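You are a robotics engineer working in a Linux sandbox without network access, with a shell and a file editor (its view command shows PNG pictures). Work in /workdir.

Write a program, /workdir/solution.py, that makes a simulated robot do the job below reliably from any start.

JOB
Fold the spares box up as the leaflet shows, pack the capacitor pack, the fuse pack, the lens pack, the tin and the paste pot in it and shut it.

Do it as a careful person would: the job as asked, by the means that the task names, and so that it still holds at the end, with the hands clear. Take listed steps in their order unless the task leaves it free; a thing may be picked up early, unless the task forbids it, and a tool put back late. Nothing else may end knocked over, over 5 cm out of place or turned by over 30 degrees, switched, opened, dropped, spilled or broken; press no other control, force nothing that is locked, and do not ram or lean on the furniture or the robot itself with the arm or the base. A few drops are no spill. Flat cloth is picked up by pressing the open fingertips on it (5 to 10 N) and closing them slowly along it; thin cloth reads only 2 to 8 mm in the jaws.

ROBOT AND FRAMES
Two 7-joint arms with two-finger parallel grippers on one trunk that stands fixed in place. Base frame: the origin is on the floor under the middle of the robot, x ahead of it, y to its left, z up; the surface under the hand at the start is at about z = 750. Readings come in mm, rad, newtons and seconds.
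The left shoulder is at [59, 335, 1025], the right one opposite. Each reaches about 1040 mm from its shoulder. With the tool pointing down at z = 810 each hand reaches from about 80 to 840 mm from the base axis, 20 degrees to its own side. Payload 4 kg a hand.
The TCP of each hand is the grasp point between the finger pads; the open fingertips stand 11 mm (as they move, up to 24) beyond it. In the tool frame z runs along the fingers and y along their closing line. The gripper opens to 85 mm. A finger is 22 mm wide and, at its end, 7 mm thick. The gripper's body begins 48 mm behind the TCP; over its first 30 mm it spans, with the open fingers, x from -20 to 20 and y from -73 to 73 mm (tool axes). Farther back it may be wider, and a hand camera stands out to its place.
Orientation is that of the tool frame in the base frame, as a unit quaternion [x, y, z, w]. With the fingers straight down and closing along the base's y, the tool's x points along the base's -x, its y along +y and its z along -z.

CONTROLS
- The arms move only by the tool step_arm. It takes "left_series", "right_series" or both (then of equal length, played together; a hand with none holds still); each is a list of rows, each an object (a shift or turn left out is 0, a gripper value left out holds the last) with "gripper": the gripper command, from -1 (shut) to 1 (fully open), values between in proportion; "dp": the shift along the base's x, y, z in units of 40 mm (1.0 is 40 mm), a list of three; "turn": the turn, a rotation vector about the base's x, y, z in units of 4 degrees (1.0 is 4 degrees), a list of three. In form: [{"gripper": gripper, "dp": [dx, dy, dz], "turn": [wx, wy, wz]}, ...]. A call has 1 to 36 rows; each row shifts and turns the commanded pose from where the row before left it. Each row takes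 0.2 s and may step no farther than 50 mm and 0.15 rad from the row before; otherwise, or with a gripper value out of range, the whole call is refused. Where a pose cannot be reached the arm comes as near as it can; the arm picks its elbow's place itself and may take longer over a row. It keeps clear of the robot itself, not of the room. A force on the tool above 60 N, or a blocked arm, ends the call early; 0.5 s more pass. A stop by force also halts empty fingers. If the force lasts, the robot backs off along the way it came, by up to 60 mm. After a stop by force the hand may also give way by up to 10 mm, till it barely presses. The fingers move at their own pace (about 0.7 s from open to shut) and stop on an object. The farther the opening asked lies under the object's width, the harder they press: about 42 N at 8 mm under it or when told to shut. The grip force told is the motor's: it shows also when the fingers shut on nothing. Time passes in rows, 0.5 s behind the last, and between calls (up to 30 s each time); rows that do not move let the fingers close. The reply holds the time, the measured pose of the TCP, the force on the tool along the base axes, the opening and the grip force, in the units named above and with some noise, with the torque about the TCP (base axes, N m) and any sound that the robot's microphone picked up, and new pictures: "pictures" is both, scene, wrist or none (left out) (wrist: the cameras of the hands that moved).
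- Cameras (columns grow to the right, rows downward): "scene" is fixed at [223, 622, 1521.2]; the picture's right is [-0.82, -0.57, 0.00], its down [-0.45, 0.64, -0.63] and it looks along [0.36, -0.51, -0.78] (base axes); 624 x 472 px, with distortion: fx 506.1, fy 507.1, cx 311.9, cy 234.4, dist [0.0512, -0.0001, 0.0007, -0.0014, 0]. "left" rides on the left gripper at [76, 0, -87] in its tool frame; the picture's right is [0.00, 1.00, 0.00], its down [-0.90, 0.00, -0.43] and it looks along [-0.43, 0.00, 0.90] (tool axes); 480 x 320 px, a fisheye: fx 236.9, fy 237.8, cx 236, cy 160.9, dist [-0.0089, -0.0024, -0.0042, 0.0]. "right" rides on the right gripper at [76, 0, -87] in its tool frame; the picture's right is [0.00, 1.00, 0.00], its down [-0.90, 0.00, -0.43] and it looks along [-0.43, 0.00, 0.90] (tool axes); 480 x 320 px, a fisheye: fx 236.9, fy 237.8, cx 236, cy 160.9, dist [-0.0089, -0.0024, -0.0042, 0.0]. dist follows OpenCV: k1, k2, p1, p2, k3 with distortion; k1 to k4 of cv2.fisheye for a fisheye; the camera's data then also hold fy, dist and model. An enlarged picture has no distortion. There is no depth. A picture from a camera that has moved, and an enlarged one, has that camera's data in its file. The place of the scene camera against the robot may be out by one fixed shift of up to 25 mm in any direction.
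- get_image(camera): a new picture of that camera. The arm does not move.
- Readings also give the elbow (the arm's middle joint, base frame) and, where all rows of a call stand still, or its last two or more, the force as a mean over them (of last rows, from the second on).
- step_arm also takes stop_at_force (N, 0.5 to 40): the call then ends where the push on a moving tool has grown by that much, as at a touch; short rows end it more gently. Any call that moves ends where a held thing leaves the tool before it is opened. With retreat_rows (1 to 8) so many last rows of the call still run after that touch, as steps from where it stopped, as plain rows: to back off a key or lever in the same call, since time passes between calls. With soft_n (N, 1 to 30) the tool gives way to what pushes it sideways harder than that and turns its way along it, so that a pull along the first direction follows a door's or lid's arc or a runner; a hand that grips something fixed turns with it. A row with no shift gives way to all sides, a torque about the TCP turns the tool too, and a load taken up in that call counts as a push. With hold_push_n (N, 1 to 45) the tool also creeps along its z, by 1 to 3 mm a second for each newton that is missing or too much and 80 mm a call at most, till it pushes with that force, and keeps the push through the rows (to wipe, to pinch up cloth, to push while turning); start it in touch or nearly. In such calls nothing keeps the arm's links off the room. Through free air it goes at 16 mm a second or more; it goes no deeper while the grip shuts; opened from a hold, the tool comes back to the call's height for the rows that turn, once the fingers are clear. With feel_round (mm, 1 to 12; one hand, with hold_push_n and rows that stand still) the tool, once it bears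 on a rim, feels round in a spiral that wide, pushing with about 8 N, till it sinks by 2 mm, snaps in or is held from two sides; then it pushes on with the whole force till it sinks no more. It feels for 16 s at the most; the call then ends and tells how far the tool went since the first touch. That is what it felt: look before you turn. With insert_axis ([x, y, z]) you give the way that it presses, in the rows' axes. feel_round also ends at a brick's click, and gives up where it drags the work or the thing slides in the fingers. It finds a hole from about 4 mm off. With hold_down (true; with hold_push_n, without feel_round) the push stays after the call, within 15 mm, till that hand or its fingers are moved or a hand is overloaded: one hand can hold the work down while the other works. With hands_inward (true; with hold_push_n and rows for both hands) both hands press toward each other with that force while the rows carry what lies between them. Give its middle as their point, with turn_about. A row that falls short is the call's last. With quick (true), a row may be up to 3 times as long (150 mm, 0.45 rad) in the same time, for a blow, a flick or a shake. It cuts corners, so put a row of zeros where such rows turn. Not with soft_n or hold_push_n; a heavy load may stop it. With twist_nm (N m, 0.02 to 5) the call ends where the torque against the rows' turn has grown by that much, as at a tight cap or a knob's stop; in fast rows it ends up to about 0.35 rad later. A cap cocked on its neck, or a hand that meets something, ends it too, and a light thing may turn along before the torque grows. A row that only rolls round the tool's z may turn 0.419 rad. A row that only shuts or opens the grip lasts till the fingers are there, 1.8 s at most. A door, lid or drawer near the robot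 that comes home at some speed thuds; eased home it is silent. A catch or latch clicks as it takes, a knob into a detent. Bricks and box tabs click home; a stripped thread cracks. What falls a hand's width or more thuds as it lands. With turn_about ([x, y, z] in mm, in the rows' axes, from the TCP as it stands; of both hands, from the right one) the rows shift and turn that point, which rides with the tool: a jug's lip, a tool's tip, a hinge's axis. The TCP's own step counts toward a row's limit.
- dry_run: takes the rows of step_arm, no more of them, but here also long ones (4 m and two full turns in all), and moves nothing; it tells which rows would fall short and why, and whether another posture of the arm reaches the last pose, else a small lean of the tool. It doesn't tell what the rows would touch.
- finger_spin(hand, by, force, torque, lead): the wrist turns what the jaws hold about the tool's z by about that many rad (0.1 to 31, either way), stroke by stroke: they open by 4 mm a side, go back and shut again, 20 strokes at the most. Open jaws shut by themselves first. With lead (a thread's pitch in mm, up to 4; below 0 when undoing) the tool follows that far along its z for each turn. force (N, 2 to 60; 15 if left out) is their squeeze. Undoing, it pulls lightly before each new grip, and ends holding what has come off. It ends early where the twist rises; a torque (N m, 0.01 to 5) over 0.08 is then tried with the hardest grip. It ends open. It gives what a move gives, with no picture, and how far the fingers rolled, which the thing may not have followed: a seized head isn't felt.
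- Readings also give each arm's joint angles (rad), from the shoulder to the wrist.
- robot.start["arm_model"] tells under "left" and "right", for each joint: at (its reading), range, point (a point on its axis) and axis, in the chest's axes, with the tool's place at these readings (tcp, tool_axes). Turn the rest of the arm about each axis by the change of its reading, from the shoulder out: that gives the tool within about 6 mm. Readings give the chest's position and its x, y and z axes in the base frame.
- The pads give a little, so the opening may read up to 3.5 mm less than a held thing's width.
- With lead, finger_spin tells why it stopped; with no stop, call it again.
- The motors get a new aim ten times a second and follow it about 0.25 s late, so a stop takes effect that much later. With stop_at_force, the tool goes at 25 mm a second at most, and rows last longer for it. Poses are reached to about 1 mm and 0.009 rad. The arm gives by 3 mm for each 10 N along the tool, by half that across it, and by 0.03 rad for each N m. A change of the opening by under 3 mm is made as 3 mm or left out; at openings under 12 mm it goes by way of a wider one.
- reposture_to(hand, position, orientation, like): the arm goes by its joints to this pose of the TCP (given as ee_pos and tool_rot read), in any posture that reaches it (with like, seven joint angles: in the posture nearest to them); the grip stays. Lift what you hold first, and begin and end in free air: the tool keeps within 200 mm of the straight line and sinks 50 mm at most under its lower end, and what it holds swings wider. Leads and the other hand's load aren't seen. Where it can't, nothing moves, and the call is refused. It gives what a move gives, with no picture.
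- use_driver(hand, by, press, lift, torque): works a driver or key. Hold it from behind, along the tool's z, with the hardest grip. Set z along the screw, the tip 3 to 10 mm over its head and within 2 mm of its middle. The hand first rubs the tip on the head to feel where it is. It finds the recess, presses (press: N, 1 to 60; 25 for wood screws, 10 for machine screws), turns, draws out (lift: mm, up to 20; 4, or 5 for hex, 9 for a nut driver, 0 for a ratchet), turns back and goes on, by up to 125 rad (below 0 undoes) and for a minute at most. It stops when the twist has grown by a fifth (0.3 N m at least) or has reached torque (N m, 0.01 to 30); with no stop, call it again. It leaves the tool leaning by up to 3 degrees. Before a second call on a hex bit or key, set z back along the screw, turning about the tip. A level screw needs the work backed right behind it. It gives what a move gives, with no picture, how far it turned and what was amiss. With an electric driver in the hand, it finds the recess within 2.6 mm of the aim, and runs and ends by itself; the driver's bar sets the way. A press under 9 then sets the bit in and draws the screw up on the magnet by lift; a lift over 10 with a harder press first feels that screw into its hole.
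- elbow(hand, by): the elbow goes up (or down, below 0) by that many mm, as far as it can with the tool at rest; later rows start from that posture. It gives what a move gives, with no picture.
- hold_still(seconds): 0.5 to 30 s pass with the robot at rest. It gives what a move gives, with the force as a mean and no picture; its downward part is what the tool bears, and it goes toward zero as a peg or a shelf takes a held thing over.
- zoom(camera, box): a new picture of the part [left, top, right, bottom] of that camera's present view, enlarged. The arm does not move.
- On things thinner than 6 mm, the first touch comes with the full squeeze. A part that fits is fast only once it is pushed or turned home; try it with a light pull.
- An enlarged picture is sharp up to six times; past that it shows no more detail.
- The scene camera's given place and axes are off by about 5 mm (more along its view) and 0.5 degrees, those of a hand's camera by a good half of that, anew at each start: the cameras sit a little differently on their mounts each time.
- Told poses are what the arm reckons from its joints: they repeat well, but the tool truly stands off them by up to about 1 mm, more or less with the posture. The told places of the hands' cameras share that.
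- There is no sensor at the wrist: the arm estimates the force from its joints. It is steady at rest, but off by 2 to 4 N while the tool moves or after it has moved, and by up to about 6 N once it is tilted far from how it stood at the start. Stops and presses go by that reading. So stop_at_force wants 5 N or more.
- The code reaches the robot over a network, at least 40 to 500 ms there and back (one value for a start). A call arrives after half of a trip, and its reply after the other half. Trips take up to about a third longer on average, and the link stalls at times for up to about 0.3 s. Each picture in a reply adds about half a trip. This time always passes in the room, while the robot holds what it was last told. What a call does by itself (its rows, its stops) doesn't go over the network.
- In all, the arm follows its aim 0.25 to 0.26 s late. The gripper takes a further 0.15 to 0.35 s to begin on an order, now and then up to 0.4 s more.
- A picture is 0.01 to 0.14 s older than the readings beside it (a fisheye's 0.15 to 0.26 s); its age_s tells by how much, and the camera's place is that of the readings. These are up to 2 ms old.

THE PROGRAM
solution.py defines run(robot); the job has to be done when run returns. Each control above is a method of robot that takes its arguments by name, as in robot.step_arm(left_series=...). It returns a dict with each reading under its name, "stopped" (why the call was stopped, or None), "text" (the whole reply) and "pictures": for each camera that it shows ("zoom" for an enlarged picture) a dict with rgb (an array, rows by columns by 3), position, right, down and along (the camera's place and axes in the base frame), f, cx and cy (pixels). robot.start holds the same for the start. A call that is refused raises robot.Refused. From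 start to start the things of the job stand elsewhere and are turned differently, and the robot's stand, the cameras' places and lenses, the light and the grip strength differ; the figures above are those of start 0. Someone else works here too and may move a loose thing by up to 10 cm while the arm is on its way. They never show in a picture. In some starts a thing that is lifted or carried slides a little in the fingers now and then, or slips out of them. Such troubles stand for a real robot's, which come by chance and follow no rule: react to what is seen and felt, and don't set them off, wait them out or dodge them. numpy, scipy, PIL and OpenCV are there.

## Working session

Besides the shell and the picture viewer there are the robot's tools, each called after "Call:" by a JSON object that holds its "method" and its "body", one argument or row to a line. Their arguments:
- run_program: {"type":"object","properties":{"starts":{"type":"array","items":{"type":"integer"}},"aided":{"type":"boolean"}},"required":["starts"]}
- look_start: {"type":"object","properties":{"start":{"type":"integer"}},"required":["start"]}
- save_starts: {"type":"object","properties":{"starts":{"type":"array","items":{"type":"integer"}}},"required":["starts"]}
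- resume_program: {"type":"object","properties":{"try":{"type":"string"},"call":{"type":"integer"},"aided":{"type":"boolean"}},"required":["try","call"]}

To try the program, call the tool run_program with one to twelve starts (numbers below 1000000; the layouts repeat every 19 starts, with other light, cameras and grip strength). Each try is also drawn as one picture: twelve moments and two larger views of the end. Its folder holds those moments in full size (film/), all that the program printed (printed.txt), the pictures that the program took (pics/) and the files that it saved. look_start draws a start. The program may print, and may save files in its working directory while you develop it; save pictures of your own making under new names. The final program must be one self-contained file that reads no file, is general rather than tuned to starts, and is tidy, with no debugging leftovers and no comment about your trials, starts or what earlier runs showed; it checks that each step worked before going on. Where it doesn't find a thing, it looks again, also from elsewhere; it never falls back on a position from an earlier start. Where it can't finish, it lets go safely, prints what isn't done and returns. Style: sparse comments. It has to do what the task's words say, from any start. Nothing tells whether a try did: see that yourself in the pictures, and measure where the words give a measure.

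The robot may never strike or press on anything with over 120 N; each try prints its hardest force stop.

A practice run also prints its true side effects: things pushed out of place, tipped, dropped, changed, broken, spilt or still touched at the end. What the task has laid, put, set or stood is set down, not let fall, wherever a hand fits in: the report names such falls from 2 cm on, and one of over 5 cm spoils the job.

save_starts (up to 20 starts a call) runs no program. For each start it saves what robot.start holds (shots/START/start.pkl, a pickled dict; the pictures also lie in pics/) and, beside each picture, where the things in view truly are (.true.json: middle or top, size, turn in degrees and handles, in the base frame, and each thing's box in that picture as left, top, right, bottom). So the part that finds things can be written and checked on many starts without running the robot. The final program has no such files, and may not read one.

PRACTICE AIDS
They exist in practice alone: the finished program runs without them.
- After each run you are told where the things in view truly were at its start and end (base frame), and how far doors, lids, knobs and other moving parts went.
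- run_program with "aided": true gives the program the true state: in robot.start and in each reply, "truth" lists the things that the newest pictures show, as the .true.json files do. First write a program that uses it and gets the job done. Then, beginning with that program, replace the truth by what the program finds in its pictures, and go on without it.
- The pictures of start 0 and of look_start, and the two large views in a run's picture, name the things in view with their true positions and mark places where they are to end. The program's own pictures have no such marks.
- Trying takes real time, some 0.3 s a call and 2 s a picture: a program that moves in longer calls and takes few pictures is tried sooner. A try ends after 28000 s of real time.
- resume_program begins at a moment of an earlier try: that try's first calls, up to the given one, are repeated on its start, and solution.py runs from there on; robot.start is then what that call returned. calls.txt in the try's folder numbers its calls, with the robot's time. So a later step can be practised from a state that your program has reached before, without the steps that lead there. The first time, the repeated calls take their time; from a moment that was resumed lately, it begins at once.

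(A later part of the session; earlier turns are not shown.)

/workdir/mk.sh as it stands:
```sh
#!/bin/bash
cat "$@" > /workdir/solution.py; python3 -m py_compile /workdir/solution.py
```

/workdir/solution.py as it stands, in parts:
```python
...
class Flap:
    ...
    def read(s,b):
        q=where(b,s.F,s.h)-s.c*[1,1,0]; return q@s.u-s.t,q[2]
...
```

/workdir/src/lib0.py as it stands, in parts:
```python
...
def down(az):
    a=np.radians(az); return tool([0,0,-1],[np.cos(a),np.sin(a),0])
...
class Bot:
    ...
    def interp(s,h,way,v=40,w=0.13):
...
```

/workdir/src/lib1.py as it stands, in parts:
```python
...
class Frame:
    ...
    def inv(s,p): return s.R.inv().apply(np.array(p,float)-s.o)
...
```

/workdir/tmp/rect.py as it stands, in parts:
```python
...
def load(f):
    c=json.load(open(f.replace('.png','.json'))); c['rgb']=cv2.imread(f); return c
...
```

Call:
{"method": "resume_program", "body": {
  "try": "013_start13",
  "call": 6,
  "aided": true
}}

```text
start 13: the program ran to its end; ended at 86 s after 38 calls; force stops 0; side effects: spares is still touched; picture: runs/015_start13/film.png
truly, at the start (base frame, mm): spares box middle [453.0, 224.0, 752.0], turned -14.0 degrees; capacitor pack middle [484.0, -84.0, 767.0], turned 8.0 degrees; spares box inside top [453.0, 226.0, 753.0], turned -14.0 degrees; fuse pack middle [487.0, -257.0, 764.0], turned 15.0 degrees; lens pack middle [531.0, -162.0, 765.0], turned 6.0 degrees; tin middle [465.0, -175.0, 764.0], turned 17.0 degrees; paste pot middle [555.0, -244.0, 766.0], turned 17.0 degrees; spares box right side middle [573.0, 193.0, 752.0], turned to -0.0 degrees (shut 90.0, open 0.0); spares box back wall middle [476.0, 315.0, 752.0], turned to 0.0 degrees (shut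 90.0, open 0.0); spares box front wall middle [429.0, 133.0, 752.0], turned to 0.0 degrees (shut 90.0, open 0.0); spares box right back ear middle [596.0, 284.0, 752.0], turned to 0.0 degrees (shut 90.0, open 0.0); spares box right front ear middle [549.0, 100.0, 752.0], turned to -0.0 degrees (shut 90.0, open 0.0); spares box wall top middle [423.0, 108.0, 752.0], turned to 0.0 degrees (shut 90.0, open 0.0); spares box inner wall middle [417.0, 83.0, 752.0], turned to 0.0 degrees (shut 90.0, open 0.0); spares box left side middle [332.0, 255.0, 752.0], turned to 0.0 degrees (shut 90.0, open 0.0); spares box lid middle [498.0, 402.0, 752.0], turned to -0.0 degrees (shut 90.0, open 0.0)
truly, at the end (base frame, mm): spares box middle [453.0, 224.0, 752.0], turned -14.0 degrees; spares box inside top [453.0, 226.0, 753.0], turned -14.0 degrees; fuse pack middle [487.0, -257.0, 764.0], turned 15.0 degrees; tin middle [465.0, -175.0, 764.0], turned 17.0 degrees; spares box left side middle [332.0, 255.0, 752.0], turned to 0.0 degrees (shut 90.0, open 0.0); spares box front wall middle [430.0, 133.0, 752.0], turned to 0.0 degrees (shut 90.0, open 0.0); spares box wall top middle [423.0, 108.0, 752.0], turned to -0.0 degrees (shut 90.0, open 0.0); spares box left back ear middle [356.0, 345.0, 752.0], turned to 0.1 degrees (shut 90.0, open 0.0); spares box left front ear middle [309.0, 161.0, 752.0], turned to 0.0 degrees (shut 90.0, open 0.0); spares box right side middle [573.0, 194.0, 752.0], turned to 0.0 degrees (shut 90.0, open 0.0); spares box back wall middle [476.0, 316.0, 752.0], turned to 0.0 degrees (shut 90.0, open 0.0); spares box inner wall middle [417.0, 83.0, 752.0], turned to -0.0 degrees (shut 90.0, open 0.0); spares box right front ear middle [549.0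, 100.0, 752.0], turned to 0.0 degrees (shut 90.0, open 0.0); spares box right back ear middle [596.0, 285.0, 752.0], turned to 0.0 degrees (shut 90.0, open 0.0); spares box left lid wing middle [388.0, 433.0, 752.0], turned to -0.0 degrees (shut 90.0, open 0.0); spares box lid middle [498.0, 402.0, 752.0], turned to -0.0 degrees (shut 90.0, open 0.0)
truly, parts that move: spares box right side turns from 90 (shut) to 0 (open) degrees: -0 at the start, -0 to -0 on the way, 0 at the end; spares box back wall turns from 90 (shut) to 0 (open) degrees: 0 at the start, 0 to 0 on the way, 0 at the end; spares box front wall turns from 90 (shut) to 0 (open) degrees: 0 at the start, 0 to 0 on the way, 0 at the end; spares box right back ear turns from 90 (shut) to 0 (open) degrees: 0 at the start, 0 to 0 on the way, 0 at the end; spares box right front ear turns from 90 (shut) to 0 (open) degrees: -0 at the start, -0 to -0 on the way, 0 at the end; spares box wall top turns from 90 (shut) to 0 (open) degrees: 0 at the start, 0 to 0 on the way, -0 at the end; spares box inner wall turns from 90 (shut) to 0 (open) degrees: 0 at the start, 0 to 0 on the way, -0 at the end; spares box left side turns from 90 (shut) to 0 (open) degrees: 0 at the start, 0 to 0 on the way, 0 at the end

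 z-4 t30 l[-145.9    0.4   15. ] F[-1.1  0.8  0.1] 
 u47 t32 l[-145.2    0.6   16.6] F[-0.9  0.7 -0.7] box 453 224 752/-14/0 
 u44 t33 l[-142.7    0.2   16.2] F[-0.9  0.6  0.1] box 453 224 752/-14/0 
 u41 t35 l[-139.4    0.4   16.8] F[-1.4  1.   0.1] box 453 224 752/-14/0 
 u38 t36 l[-136.1    0.4   16.8] F[-1.1  0.7  0.7] box 453 224 752/-14/0 
 u35 t38 l[-133.6    0.1   15.9] F[-1.   1.3  1.4] box 453 224 752/-14/0 
 u32 t39 l[-130.5    0.    16.9] F[-1.6  1.4 -0.1] box 453 224 752/-14/0 
 z3 t40 l[-130.4   -0.2   20.1] F[-0.5  0.9 -0.6] box 453 224 752/-14/0 
 z6 t42 l[-130.2    0.2   23.6] F[-0.7  0.6 -1.3] box 453 224 752/-14/0 
 z9 t43 l[-129.7    0.2   26.5] F[-2.1 -0.2 -0.7] box 453 224 752/-14/0 
 z12 t45 l[-130.4    0.3   29.1] F[-0.4  0.1 -0.4] box 453 224 752/-14/0 
 z15 t46 l[-130.7   -0.    32.5] F[-0.5  0.3 -1.3] box 453 224 752/-14/0 
  note: ['left hand out of reach, approached as far as the arm can: row 11 (row 11: joint 4 at its end (1 is at the shoulder); short by 7.0 mm and 0.0 rad)']
 out t50 l[-140.6    0.2    3.2] F[0.3 1.5 2.6] box 453 224 752/-14/0 
  note: ['left hand out of reach, approached as far as the arm can: row 2 (row 2: joint 4, 7 at its end (1 is at the shoulder); short by 5.0 mm and 0.052 rad)']
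lean20 t53 l[-143.6    0.3   37. ] F[-0.1  1.5 -0.4] 
 z2 t56 l[-134.6    1.1   31.1] F[-0.9 -0.   0.2] 
 z0 t58 l[-133.4    0.5   29.5] F[-0.9  0.1  0.1] 
 z-1 t59 l[-133.8    0.6   28.8] F[0.5 0.2 0. ] 
 z-2 t61 l[-133.7    1.6   27.3] F[-0.7  0.4  0.6] 
 z-3 t62 l[-133.9    1.3   26.7] F[-0.7  0.3  1.2] 
 z-4 t63 l[-133.2    1.7   26.1] F[-1.6 -0.3  0.3] 
 u47 t67 l[-129.3    0.9   53.7] F[-1.1  0.6 -0.8] box 453 224 752/-14/0 
 u44 t68 l[-126.5    0.8   54.1] F[-1.6  1.7  0.6] box 453 224 752/-14/0 
 u41 t70 l[-124.     0.6   53.6] F[-1.7  1.4  0.2] box 453 224 752/-14/0 
 u38 t71 l[-120.8    0.4   54. ] F[-1.5  1.4  0.4] box 453 224 752/-14/0 
 u35 t73 l[-117.5    1.    53.6] F[-1.6  0.8  0.3] box 453 224 752/-14/0 
 u32 t74 l[-114.7    0.3   54.2] F[-1.3  0.8  0.2] box 453 224 752/-14/0 
 z3 t76 l[-114.2    0.9   58.5] F[-0.8  1.9 -1.3] box 453 224 752/-14/0 
 z6 t77 l[-114.4    1.    60.8] F[-0.5  0.8 -1.3] box 453 224 752/-14/0 
 z9 t78 l[-114.3    0.5   64.3] F[-0.6 -0.1 -0.8] box 453 224 752/-14/0 
 z12 t80 l[-114.7    1.1   66.9] F[-1.   0.  -1.5] box 453 224 752/-14/0 
 z15 t81 l[-114.6    1.1   69.9] F[-0.   0.1 -1.1] box 453 224 752/-14/0 
 out t85 l[-133.4    1.2   39. ] F[-0.4  1.3 -1.2] box 453 224 752/-14/0
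```

```bash
cd /workdir
python3 - <<'E'
import pickle,numpy as np
from scipy.spatial.transform import Rotation as R
np.set_printoptions(precision=3,suppress=True)
for k in (0,9,6):
  s=pickle.load(open('shots/%d/start.pkl'%k,'rb'))
  for h in ('left','right'):
    m=s['arm_model'][h]; j=m['at']
    r=R.from_euler('ZYZ',[-j[0],j[1],j[2]])*R.from_euler('Y',j[3])*R.from_euler('ZYZ',j[4:])
    t=R.from_quat(s[h+'_tool_rot'])
    p=np.array(m['point'])
    print(k,h,np.round(j,2),(r.inv()*t).as_rotvec(),np.linalg.norm(p[3]-p[1]),np.linalg.norm(p[5]-p[3]),np.linalg.norm(m['tcp']-p[5]),p[1],s['chest position'])
E
cat tmp/top.py | head -40; sed -n 1,200p tmp/geo.py | head -30
```

```text
0 left [-0.15  0.38 -0.51  1.55  0.19  1.26  2.76] [-0.001  0.001 -3.141] 420.77300293626257 314.3995706103938 309.5002100160838 [ 59.2 335.3   0. ] [-0.3, -0.0, 1024.8]
0 right [-0.45  0.31 -1.08  1.56  0.28  1.44  2.5 ] [-0.001  0.007 -3.141] 420.8256883794049 314.37808447791014 309.50129240440987 [  57.7 -334.8    0. ] [-0.3, -0.0, 1024.8]
9 left [ 0.66  0.29 -0.09  1.56  0.03  1.29  2.38] [-0.001  0.     3.14 ] 420.75139928466075 314.44330172544625 309.60003229973995 [ 63.3 334.2   0. ] [0.2, 0.2, 1024.8]
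9 right [ 0.57  0.49  1.13  1.52 -0.45  1.41 -2.55] [ 0.001 -0.001  3.134] 420.7744526465455 314.4517292049767 309.5005492725336 [  62.9 -334.5    0. ] [0.2, 0.2, 1024.8]
6 left [-0.45  0.68 -1.25  1.51  0.65  1.42  2.32] [-0.     0.     3.141] 420.86753260378737 314.3771461159351 309.50003231017604 [ 57.6 334.8   0. ] [-0.1, 0.1, 1024.9]
6 right [-0.44  0.58 -1.11  1.51  0.53  1.37  2.43] [-0.001 -0.001 -3.141] 420.8098501698837 314.3838736322205 309.50027463638867 [  57.7 -334.9    0. ] [-0.1, 0.1, 1024.9]
import sys,json,pickle; sys.path.insert(0,'src')
from lib1 import *
def rectw(c,x0,x1,y0,y1,s,z=750):
    xs=np.arange(x1,x0,-s); ys=np.arange(y1,y0,-s)
    Y,X=np.meshgrid(ys,xs); P=np.stack([X,Y,0*X+z],-1)
    uv=project(c,P).astype(np.float32)
    return cv2.remap(np.ascontiguousarray(c['rgb'][...,::-1]),uv[...,0],uv[...,1],cv2.INTER_LINEAR)
if __name__=='__main__':
  ims=[]
  for s in range(19):
    d=pickle.load(open(f'shots/{s}/start.pkl','rb'))
    im=rectw(d['pictures']['scene'],100,1000,-500,750,3.2)
    for x in range(200,1000,200):
        for y in range(-400,750,200): cv2.circle(im,(int((750-y)/3.2),int((1000-x)/3.2)),2,(255,0,0) if y else (0,0,255),-1)
    cv2.putText(im,str(s),(5,25),0,0.9,(0,0,255),2); ims.append(im)
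  ims.append(ims[0]*0)
  cv2.imwrite('tmp/a.png',np.vstack([np.hstack(ims[i:i+5]) for i in range(0,20,5)]))
import json,numpy as np,collections,pickle
acc=collections.defaultdict(list)
for s in range(19):
    th={}
    for c in ['scene','left','right']:
        for t in json.load(open(f'shots/{s}/pics/000_{c}.true.json'))['things']: th[t['name']]=t
    b=th['spares box']; a=np.radians(b['yaw']); c=np.array(b['centre'][:2])
    # refine yaw using far parts
    far=[th[k] for k in ('spares box lid','spares box lid flap','spares box back wall') if k in th]
    if far:
        v=sum(np.array(t['centre'][:2])-c for t in far); a=np.arctan2(v[1],v[0])-np.pi/2
    Rm=np.array([[np.cos(a),np.sin(a)],[-np.sin(a),np.cos(a)]])
    for n,t in th.items():
        if 'moves' in t:
            for k in ('centre','pivot'): acc[n,k].append(Rm@(np.array(t[k][:2])-c))
            if 'handles' in t: acc[n,'handle'].append(Rm@(np.array(t['handles'][0][:2])-c))
    acc['inside','top'].append(Rm@(np.array(th['spares box inside']['top'][:2])-c))
    print(s,[ (n,t['centre'],t['size'],t['yaw']) for n,t in th.items() if 'spares' not in n and n not in('tin','paste pot') and 'pack' not in n])
for k in sorted(acc): print(k,len(acc[k]),np.mean(acc[k],0).round(1),np.std(acc[k],0).round(1))
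```

View /workdir/shots/9/pics/000_scene.png

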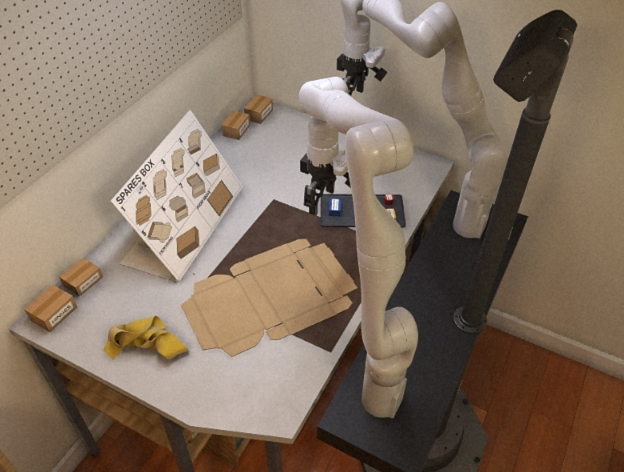

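```bash
cd /workdir; cat > src/core.py <<'E'
import re

import cv2
import numpy as np
from scipy.spatial.transform import Rotation

LEFT, RIGHT = 'left', 'right'
HANDS = (LEFT, RIGHT)
OTHER = {LEFT: RIGHT, RIGHT: LEFT}
TABLE = 750.0
UP = np.array([0.0, 0.0, 1.0])
DOWN = Rotation.from_quat([1, 0, 0, 0])
SHOULDER = {LEFT: np.array([59.0, 335.0, 1025.0]), RIGHT: np.array([59.0, -335.0, 1025.0])}
UPPER_ARM, FOREARM, WRIST_TO_TCP = 420.8, 314.4, 309.5


class Trouble(Exception):
    pass


def sin(a):
    return np.sin(np.radians(a))


def cos(a):
    return np.cos(np.radians(a))


def heading(a):
    return np.array([cos(a), sin(a), 0.0])


def bearing(v):
    return np.degrees(np.arctan2(v[1], v[0]))


def wrap(a):
    return (a + 180) % 360 - 180


def turn_z(a):
    return Rotation.from_euler('z', a, degrees=True)


class Frame:
    """A frame lying on the table."""

    def __init__(self, x, y, yaw):
        self.origin = np.array([x, y, TABLE], float)
        self.yaw = float(yaw)
        self.axes = turn_z(yaw).as_matrix()

    def world(self, q):
        return self.origin + np.asarray(q, float) @ self.axes.T

    def local(self, p):
        return (np.asarray(p, float) - self.origin) @ self.axes


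WORLD = Frame(0, 0, 0)

# A hand pose is [fingertip x, y, z, bearing of its camera, lean of the hand along x, y, opening].


def tip_length(opening):
    return np.sqrt(57.5 ** 2 - (opening / 2 - 5.5) ** 2) - 33


def rotation_of(s):
    return Rotation.from_rotvec(np.radians([-s[5], s[4], 0])) * turn_z(s[3]) * DOWN


def tcp_of(s):
    return s[:3] - rotation_of(s).apply([0, 0, tip_length(s[6])])


def pose(frame, point, camera, lean=(0, 0), opening=0.0):
    lean = frame.axes @ [lean[0], lean[1], 0]
    return np.array([*frame.world(point), camera + frame.yaw, lean[0], lean[1], opening], float)


def moved(s, shift=(0, 0, 0), opening=None):
    s = s.copy()
    s[:3] += shift
    if opening is not None:
        s[6] = opening
    return s


def wrist_of(s):
    return tcp_of(s) - rotation_of(s).apply([0, 0, WRIST_TO_TCP])


def unwind(hand, s):
    """The same pose, its camera bearing counted on the turn that the wrist can make."""
    s = s.copy()
    radial = bearing(wrist_of(s) - SHOULDER[hand])
    s[3] = radial + wrap(s[3] - radial)
    return s


class Arms:
    def __init__(self, robot):
        self.robot = robot
        self.reading = robot.start
        self.goal = {}
        for hand in HANDS:
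            s = self.measured(hand, 0)
            roll = np.degrees(self.reading[hand + '_joint angles'][6])
            self.goal[hand] = self.measured(hand, bearing(wrist_of(s) - SHOULDER[hand]) - roll)

    def take(self, reply):
        if 'left_ee_pos' in reply:
            self.reading = reply
        return reply

    def measured(self, hand, near=None):
        near = self.goal[hand][3] if near is None else near
        rot = Rotation.from_quat(self.reading[hand + '_tool_rot'])
        opening = float(np.clip(self.opening(hand), 0, 85))
        up = -rot.apply(UP)
        side = np.hypot(up[0], up[1])
        lean = up[:2] / max(side, 1e-9) * np.degrees(np.arctan2(side, up[2]))
        upright = Rotation.from_rotvec(np.radians([lean[1], -lean[0], 0])) * rot
        camera = near + wrap(bearing(upright.apply([1, 0, 0])) - near)
        tip = np.array(self.reading[hand + '_ee_pos']) - up * tip_length(opening)
        return np.array([*tip, camera, *lean, opening])

    def opening(self, hand):
        return self.reading[hand + '_grip_width']

    def force(self, hand):
        return np.array(self.reading[hand + '_contact_force'], float)

    def resync(self, hand):
        s = self.measured(hand)
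        tcp = tcp_of(s)
        s[6] = self.goal[hand][6]
        self.goal[hand] = moved(s, tcp - tcp_of(s))

    def move(self, ways, speed=40, spin=7.5, pictures=None, **options):
        """Takes each hand through its list of poses; speed in mm and spin in degrees a row."""
        count = max(len(way) for way in ways.values())
        ways = {h: [self.goal[h]] + [unwind(h, s) for s in way + way[-1:] * (count - len(way))] for h, way in ways.items()}
        paths = {h: [] for h in ways}
        for i in range(count):
            n = 1
            for way in ways.values():
                a, b = way[i], way[i + 1]
                n = max(n, np.linalg.norm(tcp_of(b) - tcp_of(a)) / speed, (abs(b[3] - a[3]) + np.linalg.norm(b[4:6] - a[4:6])) / spin)
            n = int(np.ceil(n))
            for h, way in ways.items():
                paths[h] += [way[i] + (way[i + 1] - way[i]) * k / n for k in range(1, n + 1)]
        total = len(next(iter(paths.values())))
        self.fell_short = False
        for first in range(0, total, 36):
            series = {h + '_series': self.rows(self.goal[h], paths[h][first:first + 36]) for h in paths}
            if pictures and first + 36 >= total:
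                series['pictures'] = pictures
            reply = self.take(self.robot.step_arm(**series, **options))
            for h in paths:
                self.goal[h] = paths[h][first:first + 36][-1].copy()
                short = re.search(h + r' hand[^\n]*short', reply['text'])
                self.fell_short |= bool(short)
                if reply['stopped'] or short:
                    self.resync(h)
            if reply['stopped']:
                break
        return reply

    @staticmethod
    def rows(start, path):
        rows = []
        for a, b in zip([start] + path, path):
            rows.append({'dp': list((tcp_of(b) - tcp_of(a)) / 40),
                         'turn': list(np.degrees((rotation_of(b) * rotation_of(a).inv()).as_rotvec()) / 4),
                         'gripper': float(np.clip(b[6] / 42.5 - 1, -1, 1))})
        return rows

    def go(self, hand, *way, **options):
        return self.move({hand: list(way)}, **options)

    def travel(self, targets, height=90):
        """Up, across and down."""
        ways = {}
        for h, target in targets.items():
            here = self.goal[h]
            ways[h] = [moved(here, UP * max(0, TABLE + height - here[2])), moved(target, UP * max(0, TABLE + height - target[2])), target]
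        return self.move(ways)

    def wait(self, seconds):
        return self.take(self.robot.hold_still(seconds=seconds))

    def look(self, camera):
        return self.take(self.robot.get_image(camera=camera))['pictures'][camera]
E
cat > src/dev.py <<'E'

np.set_printoptions(precision=1,suppress=True,linewidth=200)
TRUTH={}; FRESH=[]
LOG=open('log.txt','w')
_take=Arms.take
def _note(r):
    if r.get('pictures'):
        for t in r.get('truth') or []:
            n=t['name'].replace('spares box ',''); TRUTH[n]=t
            if n not in FRESH: FRESH.append(n)
def _take2(self,r):
    _take(self,r); _note(r)
    extra=[l for l in r['text'].split('\n') if not re.match(r'(time|left_|right_|chest|stops so|(left|right) joints allow)',l) and 'changed by as much' not in l and 'picture' not in l.lower()]
    if extra: print('  note t%.0f:'%self.reading['time'],extra)
    LOG.write('t%.1f '%self.reading['time']+' | '.join('%s F%s j%s'%(self.measured(h),self.force(h),np.round(np.degrees(self.reading[h+'_joint angles'])).astype(int)) for h in HANDS)+'\n'); LOG.flush()
    return r
Arms.take=_take2
def _short(n): return ''.join(x[0] for x in n.split()[:-1]).upper()+n.split()[-1]
def rep(A,F,tag,h,pic=True):
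    if pic: A.look(h)
    a=''
    if FRESH:
        t=TRUTH.get('spares box')
        if t: a='box %g %g %g/%g/%g '%(*t['centre'],t['yaw'],t['tilt'])
        a+=' '.join('%s=%.0f'%(_short(n),TRUTH[n]['now']) for n in sorted(FRESH) if 'now' in TRUTH[n] and abs(TRUTH[n]['now'])>1)
    print('%s t%.0f %s%s F%s %s'%(tag,A.reading['time'],h[0],F.local(A.measured(h)[:3]),A.force(h)@F.axes,a)); FRESH.clear()
def true_frame(robot=None):
    if robot is not None: _note(robot.start)
    t=TRUTH['spares box']; c=np.array(t['centre'][:2],float); yaw=t['yaw']
    return Frame(c[0],c[1],yaw)
E
cat > src/fold.py <<'E'


GIVE = 0.64  # mm that a fingertip yields sideways for each newton


class Holder:
    """A shut hand that presses the card on the table, leaning out of the other hand's way."""

    def __init__(self, arms, hand):
        self.arms, self.hand = arms, hand

    @staticmethod
    def at(frame, spot, away, z=3.0, lean=25):
        s = pose(frame, (*spot, z), away, lean * heading(away))
        return moved(s, -rotation_of(s).apply([11, 0, 0]))

    def land(self, target, newtons):
        self.arms.go(self.hand, moved(target, 5 * UP), moved(target, 4 * UP), speed=10)
        self.bias = self.arms.force(self.hand)
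        self.arms.go(self.hand, moved(target, -0.25 * newtons * UP), speed=4)
        self.press(newtons)

    def press(self, newtons):
        for _ in range(3):
            excess = self.arms.force(self.hand) - self.bias - newtons * UP
            if np.abs(excess).max() < 3:
                break
            s = moved(self.arms.goal[self.hand], excess * [0.45, 0.45, 0.38])
            self.arms.go(self.hand, s, s, speed=4)


class Flap:
    """A flat panel, worked with the narrow side of the shut fingers; u runs outward from its crease."""

    def __init__(self, frame, crease, out, length, camera):
        self.frame, self.crease, self.out, self.length, self.camera = frame, np.array([*crease, 0.0]), heading(out), length, camera

    def at(self, u, z, lean=0.0):
        s = pose(self.frame, self.crease + self.out * (u + 11) + z * UP, self.camera, lean * self.out)
        return s

    def finger(self, s):
        q = self.frame.local(s[:3]) - self.crease
        return q @ self.out - 11, q[2]

    def face(self, angle, radius):
        return radius * cos(angle) + 1.5 * sin(angle), 1.5 + radius * sin(angle) - 1.5 * cos(angle)

    def pushing(self, angle, newtons):
        """Where the fingers are sent to hold the panel at that angle."""
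        if angle <= 90:
            u, z = self.face(angle, self.length)
            z = min(z, self.length - 12) if angle > 50 else z
        else:
            u, z = self.face(angle, self.length - 12)
        return self.at(u - GIVE * newtons * sin(angle), z + 0.3 * newtons * cos(angle))


def pry(arms, hand, flap, newtons):
    """Presses on the panel's edge and draws it up by friction, along its arc."""
    L = flap.length
    arms.go(hand, flap.at(L + 6, 3), speed=8)
    free = arms.force(hand)
    arms.go(hand, flap.at(L + 6, -2.5), flap.at(L + 6, -2.5), speed=3)
    floor = max(flap.finger(arms.measured(hand))[1], -1.5) - 0.5
    depth = 0.6 * newtons * GIVE
    arms.go(hand, flap.at(L + 4, floor), flap.at(L - depth, floor), flap.at(L - depth, floor), speed=3)
    edge = flap.finger(arms.measured(hand))[0]
    push = (arms.force(hand) - free) @ flap.frame.axes @ flap.out
    print('  floor %.1f edge %.1f push %.1f' % (floor, edge - L, push))
    flap.crease += flap.out * (edge - L)
    way = []
    for a in np.arange(0, 51, 2.5):
        radial = newtons * np.interp(a, [0, 25, 50], [1, 1, 0.6])
        along = newtons * np.interp(a, [0, 12], [0, 0.3])
        inward = radial * cos(a) + along * sin(a)
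        u, z = flap.face(a, L)
        way.append(flap.at(u - GIVE * inward, floor + z + 0.3 * (along * cos(a) - radial * sin(a)), 0.15 * inward))
    arms.go(hand, way[0], *way, speed=4)


def bend(arms, hand, flap, angle, newtons, seconds=0, start=55):
    way = [flap.pushing(a, newtons) for a in np.linspace(start, angle, int((angle - start) / 6) + 2)]
    arms.go(hand, *way, speed=6)
    rep(arms, flap.frame, 'over', hand)
    if seconds:
        arms.wait(seconds)
    back = [flap.pushing(a, 0) for a in np.linspace(angle, 0.45 * angle, 7)]
    arms.go(hand, *back, moved(back[-1], flap.frame.axes @ flap.out * 5 + 25 * UP), speed=12)
    rep(arms, flap.frame, 'rest', hand)


def ear_pose(frame, side, end, angle, camera, radius=36, gap=0.0, z=24):
    """The shut fingers against the outer face of an ear; side is its sign in x, end its sign in y."""
    along = np.array([-side * sin(angle), end * cos(angle), 0])
    normal = np.array([side * cos(angle), end * sin(angle), 0])
    reach = 11 * abs(normal @ heading(camera)) + 7 * abs(normal @ heading(camera + 90))
    hinge = np.array([side * 106.5, end * 68, z])
    return pose(frame, hinge + radius * along + (1.5 + reach + gap) * normal, camera)


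def fold_ear(arms, hand, frame, side, end, camera, angle=155):
    arms.travel({hand: ear_pose(frame, side, end, 0, camera, gap=12)}, 60)
    arms.go(hand, *[ear_pose(frame, side, end, a, camera) for a in np.linspace(0, angle, 20)], speed=8)
    rep(arms, frame, 'ear over', hand)
    back = [ear_pose(frame, side, end, a, camera) for a in np.linspace(angle, 65, 7)]
    arms.go(hand, *back, moved(back[-1], 35 * UP), speed=14)
    rep(arms, frame, 'ear rest', hand)
E
cat > exp/f1.py <<'E'
def run(robot):
    A=Arms(robot); F=true_frame(robot)
    f=Flap(F,(-101.5,20),180,45,0)
    H=Holder(A,RIGHT); hp=H.at(F,(30,-25),-70)
    A.travel({LEFT:f.at(51,20),RIGHT:moved(hp,15*UP)})
    H.land(hp,30); rep(A,F,'hold',RIGHT,0)
    pry(A,LEFT,f,17); rep(A,F,'pry',LEFT)
    H.press(15)
    bend(A,LEFT,f,135,7,8)
    f=Flap(F,(101.5,-20),0,45,180)
    H=Holder(A,LEFT); hp=H.at(F,(-30,25),110)
    A.travel({RIGHT:f.at(51,20),LEFT:moved(hp,15*UP)})
    H.land(hp,30); rep(A,F,'hold',LEFT,0)
    pry(A,RIGHT,f,17); rep(A,F,'pry',RIGHT)
    H.press(15)
    bend(A,RIGHT,f,135,7,8)
    fold_ear(A,RIGHT,F,1,-1,0)
    fold_ear(A,RIGHT,F,-1,-1,0)
    f=Flap(F,(0,-71.5),-90,93.5,90)
    A.travel({RIGHT:f.at(99.5,20)})
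    H.press(30)
    pry(A,RIGHT,f,12); rep(A,F,'pry',RIGHT)
    H.press(15)
    bend(A,RIGHT,f,95,4,0)
    A.look('scene'); rep(A,F,'end',LEFT)
E
./mk.sh src/core.py src/dev.py src/fold.py exp/f1.py
```

```text
(no output)
```

Call:
{"method": "run_program", "body": {
  "starts": [9],
  "aided": true
}}

```text
start 9: the program crashed; ended at 3 s after 2 calls; force stops 0; side effects: none; picture: runs/016_start9/film.png
truly, at the start (base frame, mm): spares box middle [425.0, 140.0, 752.0], turned -33.0 degrees; capacitor pack middle [446.0, -188.0, 767.0], turned -65.0 degrees; spares box inside top [426.0, 142.0, 753.0], turned -33.0 degrees; fuse pack middle [281.0, -240.0, 764.0], turned -58.0 degrees; lens pack middle [386.0, -255.0, 765.0], turned -67.0 degrees; tin middle [354.0, -196.0, 764.0], turned -56.0 degrees; paste pot middle [314.0, -301.0, 766.0], turned -56.0 degrees; spares box front wall middle [373.0, 62.0, 752.0], turned to -0.0 degrees (shut 90.0, open 0.0); spares box wall top middle [358.0, 40.0, 752.0], turned to -0.0 degrees (shut 90.0, open 0.0); spares box inner wall middle [344.0, 19.0, 752.0], turned to 0.0 degrees (shut 90.0, open 0.0); spares box right front ear middle [475.0, -9.0, 752.0], turned to -0.0 degrees (shut 90.0, open 0.0); spares box left front ear middle [268.0, 128.0, 752.0], turned to 0.0 degrees (shut 90.0, open 0.0); spares box right side middle [528.0, 72.0, 752.0], turned to -0.0 degrees (shut 90.0, open 0.0); spares box left side middle [321.0, 209.0, 752.0], turned to 0.0 degrees (shut 90.0, open 0.0); spares box back wall middle [477.0, 219.0, 752.0], turned to -0.0 degrees (shut 90.0, open 0.0); black parts tray middle [371.0, -227.0, 755.0], turned -62.0 degrees
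truly, at the end (base frame, mm): spares box middle [425.0, 140.0, 752.0], turned -33.0 degrees; capacitor pack middle [446.0, -188.0, 767.0], turned -65.0 degrees; spares box inside top [426.0, 142.0, 753.0], turned -33.0 degrees; fuse pack middle [281.0, -240.0, 764.0], turned -58.0 degrees; lens pack middle [386.0, -255.0, 765.0], turned -67.0 degrees; tin middle [354.0, -196.0, 764.0], turned -56.0 degrees; paste pot middle [314.0, -301.0, 766.0], turned -56.0 degrees; spares box front wall middle [373.0, 62.0, 752.0], turned to -0.0 degrees (shut 90.0, open 0.0); spares box wall top middle [358.0, 40.0, 752.0], turned to -0.0 degrees (shut 90.0, open 0.0); spares box inner wall middle [344.0, 19.0, 752.0], turned to 0.0 degrees (shut 90.0, open 0.0); spares box right front ear middle [475.0, -9.0, 752.0], turned to -0.0 degrees (shut 90.0, open 0.0); spares box left front ear middle [268.0, 128.0, 752.0], turned to 0.0 degrees (shut 90.0, open 0.0); spares box right side middle [528.0, 72.0, 752.0], turned to -0.0 degrees (shut 90.0, open 0.0); spares box left side middle [321.0, 209.0, 752.0], turned to 0.0 degrees (shut 90.0, open 0.0); spares box back wall middle [477.0, 219.0, 752.0], turned to -0.0 degrees (shut 90.0, open 0.0); black parts tray middle [371.0, -227.0, 755.0], turned -62.0 degrees
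truly, parts that move: spares box front wall turns from 90 (shut) to 0 (open) degrees: -0 at the start, -0 to -0 on the way, -0 at the end; spares box wall top turns from 90 (shut) to 0 (open) degrees: -0 at the start, -0 to -0 on the way, -0 at the end; spares box inner wall turns from 90 (shut) to 0 (open) degrees: 0 at the start, 0 to 0 on the way, 0 at the end; spares box right front ear turns from 90 (shut) to 0 (open) degrees: -0 at the start, -0 to -0 on the way, -0 at the end; spares box left front ear turns from 90 (shut) to 0 (open) degrees: 0 at the start, 0 to 0 on the way, 0 at the end; spares box right side turns from 90 (shut) to 0 (open) degrees: -0 at the start, -0 to -0 on the way, -0 at the end; spares box left side turns from 90 (shut) to 0 (open) degrees: 0 at the start, 0 to 0 on the way, 0 at the end; spares box back wall turns from 90 (shut) to 0 (open) degrees: -0 at the start, -0 to -0 on the way, -0 at the end
  note t2: ['right hand out of reach, approached as far as the arm can: row 9 (row 9: joint 6, 7 at its end (1 is at the shoulder); short by 1.0 mm and 0.07 rad)']
Traceback (most recent call last):
  File "solution.py", line 338, in run
    A.travel({LEFT:f.at(51,20),RIGHT:moved(hp,15*UP)})
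    ~~~~~~~~^^^^^^^^^^^^^^^^^^^^^^^^^^^^^^^^^^^^^^^^^^
  File "solution.py", line 189, in travel
    return self.move(ways)
           ~~~~~~~~~^^^^^^
  File "solution.py", line 160, in move
    reply = self.take(self.robot.step_arm(**series, **options))
                      ~~~~~~~~~~~~~~~~~~~^^^^^^^^^^^^^^^^^^^^^
Refused: row 1 steps farther than a row can; nothing moved
```

```bash
cd /workdir; cat $(ls -d runs/* | tail -1)/printed.txt | head -12
```

```text
  note t2: ['right hand out of reach, approached as far as the arm can: row 9 (row 9: joint 6, 7 at its end (1 is at the shoulder); short by 1.0 mm and 0.07 rad)']
Traceback (most recent call last):
  File "solution.py", line 338, in run
    A.travel({LEFT:f.at(51,20),RIGHT:moved(hp,15*UP)})
    ~~~~~~~~^^^^^^^^^^^^^^^^^^^^^^^^^^^^^^^^^^^^^^^^^^
  File "solution.py", line 189, in travel
    return self.move(ways)
           ~~~~~~~~~^^^^^^
```

```bash
cd /workdir; python3 - <<'E'
s=open('src/core.py').read()
a=s.index("    def move(self, ways"); b=s.index("    @staticmethod\n    def rows")
s=s[:a]+'''    def move(self, ways, speed=40, spin=7.5, pictures=None, **options):
        """Takes each hand through its list of poses; speed in mm and spin in degrees a row."""
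        count = max(len(way) for way in ways.values())
        ways = {h: [unwind(h, s) for s in way + way[-1:] * (count - len(way))] for h, way in ways.items()}
        self.fell_short = False
        done = 0
        for _ in range(30):
            paths = {h: [self.goal[h]] for h in ways}
            rows = 0
            while done < count and rows < 36:
                left = max(rows_between(paths[h][-1], ways[h][done], speed, spin) for h in ways)
                for h, path in paths.items():
                    path.append(path[-1] + (ways[h][done] - path[-1]) / left)
                rows += 1
                done += left == 1
            series = {h + '_series': self.rows(path) for h, path in paths.items()}
            if pictures and done == count:
                series['pictures'] = pictures
            reply = self.take(self.robot.step_arm(**series, **options))
            for h, path in paths.items():
                self.goal[h] = path[-1]
                short = re.search(h + r' hand[^\\n]*short', reply['text'])
                self.fell_short |= bool(short)
                if reply['stopped'] or short:
                    self.resync(h)
            if reply['stopped'] or done == count:
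                break
        return reply

'''+s[b:]
s=s.replace("def rows(start, path):","def rows(path):").replace("zip([start] + path, path)","zip(path, path[1:])")
s=s.replace('''class Arms:
''','''def rows_between(a, b, speed, spin):
    turn = abs(b[3] - a[3]) + np.linalg.norm(b[4:6] - a[4:6])
    return max(1, int(np.ceil(max(np.linalg.norm(tcp_of(b) - tcp_of(a)) / speed, turn / spin) - 1e-6)))


def posture(hand, s):
    """Joint angles in degrees and the elbow's place, with the elbow straight up."""
    d = wrist_of(s) - SHOULDER[hand]
    span = np.clip(np.linalg.norm(d), 120, UPPER_ARM + FOREARM - 0.1)
    bend = np.degrees(np.arccos((span ** 2 - UPPER_ARM ** 2 - FOREARM ** 2) / (2 * UPPER_ARM * FOREARM)))
    tilt = np.degrees(np.arctan2(np.hypot(d[0], d[1]), d[2]) - np.arctan2(FOREARM * sin(bend), UPPER_ARM + FOREARM * cos(bend)))
    forearm = Rotation.from_euler('ZY', [bearing(d), tilt + bend], degrees=True)
    wrist = (forearm.inv() * rotation_of(s) * turn_z(180)).as_euler('ZYZ', degrees=True)
    elbow = SHOULDER[hand] + UPPER_ARM * (heading(bearing(d)) * sin(tilt) + UP * cos(tilt))
    return np.array([-bearing(d), tilt, 0, bend, *wrist]), elbow


class Arms:
''')
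s=s.replace('''    def wait(self, seconds):''','''    def reposture(self, hand, s):
        s = unwind(hand, s)
        self.take(self.robot.reposture_to(hand=hand, position=list(tcp_of(s)), orientation=list(rotation_of(s).as_quat()),
                                          like=list(np.radians(posture(hand, s)[0]))))
        self.goal[hand][3] = s[3]
        self.resync(hand)

    def wait(self, seconds):''')
open('src/core.py','w').write(s)
s=open('exp/f1.py').read()
s=s.replace("    f=Flap(F,(-101.5,20),180,45,0)\n","    A.reposture(RIGHT,pose(WORLD,(420,-200,250),0,opening=85)); A.reposture(LEFT,pose(WORLD,(420,300,250),0,opening=85))\n    f=Flap(F,(-101.5,20),180,45,0)\n",1)
s=s.replace("(30,-25),-70","(30,-25),-45")
open('exp/f1.py','w').write(s)
E
./mk.sh src/core.py src/dev.py src/fold.py exp/f1.py; cd tmp; python3 - <<'E'
import sys; sys.path.insert(0,'..')
from solution import *
F=Frame(425,140,-33)
for a in (-70,-45,-20): print(posture(RIGHT,Holder.at(F,(30,-25),a))[0])
for a in (110,90): print(posture(LEFT,Holder.at(F,(-30,25),a))[0])
print(posture(RIGHT,Flap(F,(101.5,-20),0,45,180).at(50,0))[0])
print(posture(LEFT,Flap(F,(-101.5,20),180,45,0).at(50,0))[0])
E
```

```text
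[-41.7  44.6   0.  102.5  50.5  18.5  98.3]
[-37.4  48.1   0.   93.3  42.   34.8  81.2]
[-36.1  53.3   0.   80.3  32.6  51.7  67.4]
[  4.5  39.2   0.  118.5 -46.2  35.4 -40.3]
[  6.4  42.    0.  110.1 -32.6  44.6 -36.6]
[ -37.    56.7    0.    66.5   -0.    56.8 -110. ]
[ 20.5  28.9   0.  141.3   0.    9.8  12.5]
```

Call:
{"method": "run_program", "body": {
  "starts": [9],
  "aided": true
}}

```text
start 9: the program ran to its end; ended at 140 s after 61 calls; force stops 0; side effects: spares is still touched; picture: runs/017_start9/film.png
truly, at the start (base frame, mm): spares box middle [425.0, 140.0, 752.0], turned -33.0 degrees; capacitor pack middle [446.0, -188.0, 767.0], turned -65.0 degrees; spares box inside top [426.0, 142.0, 753.0], turned -33.0 degrees; fuse pack middle [281.0, -240.0, 764.0], turned -58.0 degrees; lens pack middle [386.0, -255.0, 765.0], turned -67.0 degrees; tin middle [354.0, -196.0, 764.0], turned -56.0 degrees; paste pot middle [314.0, -301.0, 766.0], turned -56.0 degrees; spares box front wall middle [373.0, 62.0, 752.0], turned to -0.0 degrees (shut 90.0, open 0.0); spares box wall top middle [358.0, 40.0, 752.0], turned to -0.0 degrees (shut 90.0, open 0.0); spares box inner wall middle [344.0, 19.0, 752.0], turned to 0.0 degrees (shut 90.0, open 0.0); spares box right front ear middle [475.0, -9.0, 752.0], turned to -0.0 degrees (shut 90.0, open 0.0); spares box left front ear middle [268.0, 128.0, 752.0], turned to 0.0 degrees (shut 90.0, open 0.0); spares box right side middle [528.0, 72.0, 752.0], turned to -0.0 degrees (shut 90.0, open 0.0); spares box left side middle [321.0, 209.0, 752.0], turned to 0.0 degrees (shut 90.0, open 0.0); spares box back wall middle [477.0, 219.0, 752.0], turned to -0.0 degrees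 (shut 90.0, open 0.0); black parts tray middle [371.0, -227.0, 755.0], turned -62.0 degrees
truly, at the end (base frame, mm): spares box middle [425.0, 140.0, 752.0], turned -34.0 degrees; capacitor pack middle [446.0, -188.0, 767.0], turned -65.0 degrees; spares box inside top [426.0, 142.0, 753.0], turned -34.0 degrees; fuse pack middle [281.0, -240.0, 764.0], turned -58.0 degrees; lens pack middle [386.0, -255.0, 765.0], turned -67.0 degrees; tin middle [354.0, -196.0, 764.0], turned -56.0 degrees; paste pot middle [314.0, -301.0, 766.0], turned -56.0 degrees; spares box left side middle [335.0, 200.0, 773.0], turned to 74.1 degrees (shut 90.0, open 0.0); spares box back wall middle [477.0, 219.0, 752.0], turned to 0.1 degrees (shut 90.0, open 0.0); spares box left back ear middle [387.0, 278.0, 773.0], turned to -1.0 degrees (shut 90.0, open 0.0); spares box inner wall middle [345.0, 19.0, 753.0], turned to -1.5 degrees (shut 90.0, open 0.0); spares box left front ear middle [317.0, 123.0, 781.0], turned to 78.0 degrees (shut 90.0, open 0.0); spares box wall top middle [359.0, 40.0, 752.0], turned to 3.9 degrees (shut 90.0, open 0.0); spares box front wall middle [373.0, 62.0, 752.0], turned to 0.3 degrees (shut 90.0, open 0.0); spares box right side middle [528.0, 72.0, 758.0], turned to 15.9 degrees (shut 90.0, open 0.0); spares box lid middle [526.0, 293.0, 752.0], turned to -0.2 degrees (shut 90.0, open 0.0)
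truly, parts that move: spares box front wall turns from 90 (shut) to 0 (open) degrees: -0 at the start, -0 to 0.3 on the way, 0.3 at the end; spares box wall top turns from 90 (shut) to 0 (open) degrees: -0 at the start, -0 to 3.9 on the way, 3.9 at the end; spares box inner wall turns from 90 (shut) to 0 (open) degrees: 0 at the start, -1.5 to 0 on the way, -1.5 at the end; spares box right front ear turns from 90 (shut) to 0 (open) degrees: -0 at the start, -0 to -0 on the way, 0 at the end; spares box left front ear turns from 90 (shut) to 0 (open) degrees: 0 at the start, -3.8 to 150.9 on the way, 78 at the end; spares box right side turns from 90 (shut) to 0 (open) degrees: -0 at the start, -0 to 15.9 on the way, 15.9 at the end; spares box left side turns from 90 (shut) to 0 (open) degrees: 0 at the start, 0 to 136.3 on the way, 74.1 at the end; spares box back wall turns from 90 (shut) to 0 (open) degrees: -0 at the start, -0 to 0.2 on the way, 0.1 at the end
hold t25 r[ 22.8 -17.7   7.3] F[-1.6 -2.  28.7] box 425 140 752/-33/0 
  floor -0.2 edge 0.0 push 8.3
  note t34: ['taken']
pry t34 l[-143.3   19.2   33.7] F[-10.8   2.2   3.9] box 425 140 752/-33/0 Lside=48
  note t40: ['taken']
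over t40 l[-90.2  18.5  25.5] F[-6.6 -0.6  4.3] box 425 140 752/-33/0 LBear=-1 LFear=-1 Lside=135
  note t52: ['taken']
rest t52 l[-141.6   19.8   57.7] F[ 0.6  2.3 -0.1] box 425 140 752/-33/0 LBear=-1 LFear=-1 Lside=80
hold t65 l[-28.1  15.3   7.4] F[ 1.1 -0.  28.9] 
  floor -0.1 edge -1.2 push 8.4
  note t75: ['taken']
pry t75 r[134.7 -20.1  33.7] F[-0.9  0.3  0.8] box 425 140 752/-34/0 LBear=-1 LFear=-1 Lside=80 Rside=16
  note t80: ['taken']
over t80 r[ 86.4 -19.8  24.8] F[-1.1  0.4  0.7] box 425 140 752/-34/0 LBear=-1 LFear=-1 Lside=80 Rside=16
  note t91: ['taken']
rest t91 r[140.4 -19.1  58.7] F[-1.4 -0.6  0.5] box 425 140 752/-34/0 LBear=-1 LFear=-1 Lside=80 Rside=16
  note t102: ['taken']
ear over t102 r[ 78.4 -40.6  24.2] F[-1.2 -0.1 -0.5] box 425 140 752/-34/0 LBear=-1 Lside=80 Rside=16
  note t105: ['taken']
ear rest t105 r[ 78.9 -93.   59.3] F[ 0.1 -0.3 -0.6] box 425 140 752/-34/0 LBear=-1 Lside=80 Rside=16
  note t112: ['taken']
ear over t112 r[-78.3 -39.7  24.6] F[-0.3 -1.2  0.9] box 425 140 752/-34/0 LBear=-1 LFear=151 Lside=74 Rside=16
  note t115: ['taken']
ear rest t115 r[-78.9 -92.7  59.2] F[-1.8 -1.5  0.8] box 425 140 752/-34/0 LBear=-1 LFear=78 Lside=74 Rside=16
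  floor -0.6 edge 1.0 push 12.7
  note t130: ['taken']
pry t130 r[   0.7 -137.6   71.3] F[-0.4  0.7  0.8] box 425 140 752/-34/0 Iwall=-2 LFear=78 Lside=74 Rside=16 Wtop=4
  note t135: ['taken']
over t135 r[  1.3 -72.7  83.5] F[-1.6 -0.6  0.2] box 425 140 752/-34/0 Iwall=-2 LFear=78 Lside=74 Rside=16 Wtop=4
  note t139: ['taken']
rest t139 r[   0.6 -155.8   89.5] F[-1.5  0.6 -0.6] box 425 140 752/-34/0 Iwall=-2 LFear=78 Lside=74 Rside=16 Wtop=4
  note t139: ['taken']
  note t139: ['taken']
end t139 l[-28.4  15.5   7.6] F[ 3.7  1.  16.9] box 425 140 752/-34/0 Iwall=-2 LFear=78 Lside=74 Rside=16 Wtop=4
```

```bash
cd /workdir; cat $(ls -d runs/* | tail -1)/printed.txt | head -12
```

```text
hold t25 r[ 22.8 -17.7   7.3] F[-1.6 -2.  28.7] box 425 140 752/-33/0 
  floor -0.2 edge 0.0 push 8.3
  note t34: ['taken']
pry t34 l[-143.3   19.2   33.7] F[-10.8   2.2   3.9] box 425 140 752/-33/0 Lside=48
  note t40: ['taken']
over t40 l[-90.2  18.5  25.5] F[-6.6 -0.6  4.3] box 425 140 752/-33/0 LBear=-1 LFear=-1 Lside=135
  note t52: ['taken']
rest t52 l[-141.6   19.8   57.7] F[ 0.6  2.3 -0.1] box 425 140 752/-33/0 LBear=-1 LFear=-1 Lside=80
hold t65 l[-28.1  15.3   7.4] F[ 1.1 -0.  28.9] 
  floor -0.1 edge -1.2 push 8.4
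  note t75: ['taken']
pry t75 r[134.7 -20.1  33.7] F[-0.9  0.3  0.8] box 425 140 752/-34/0 LBear=-1 LFear=-1 Lside=80 Rside=16
```

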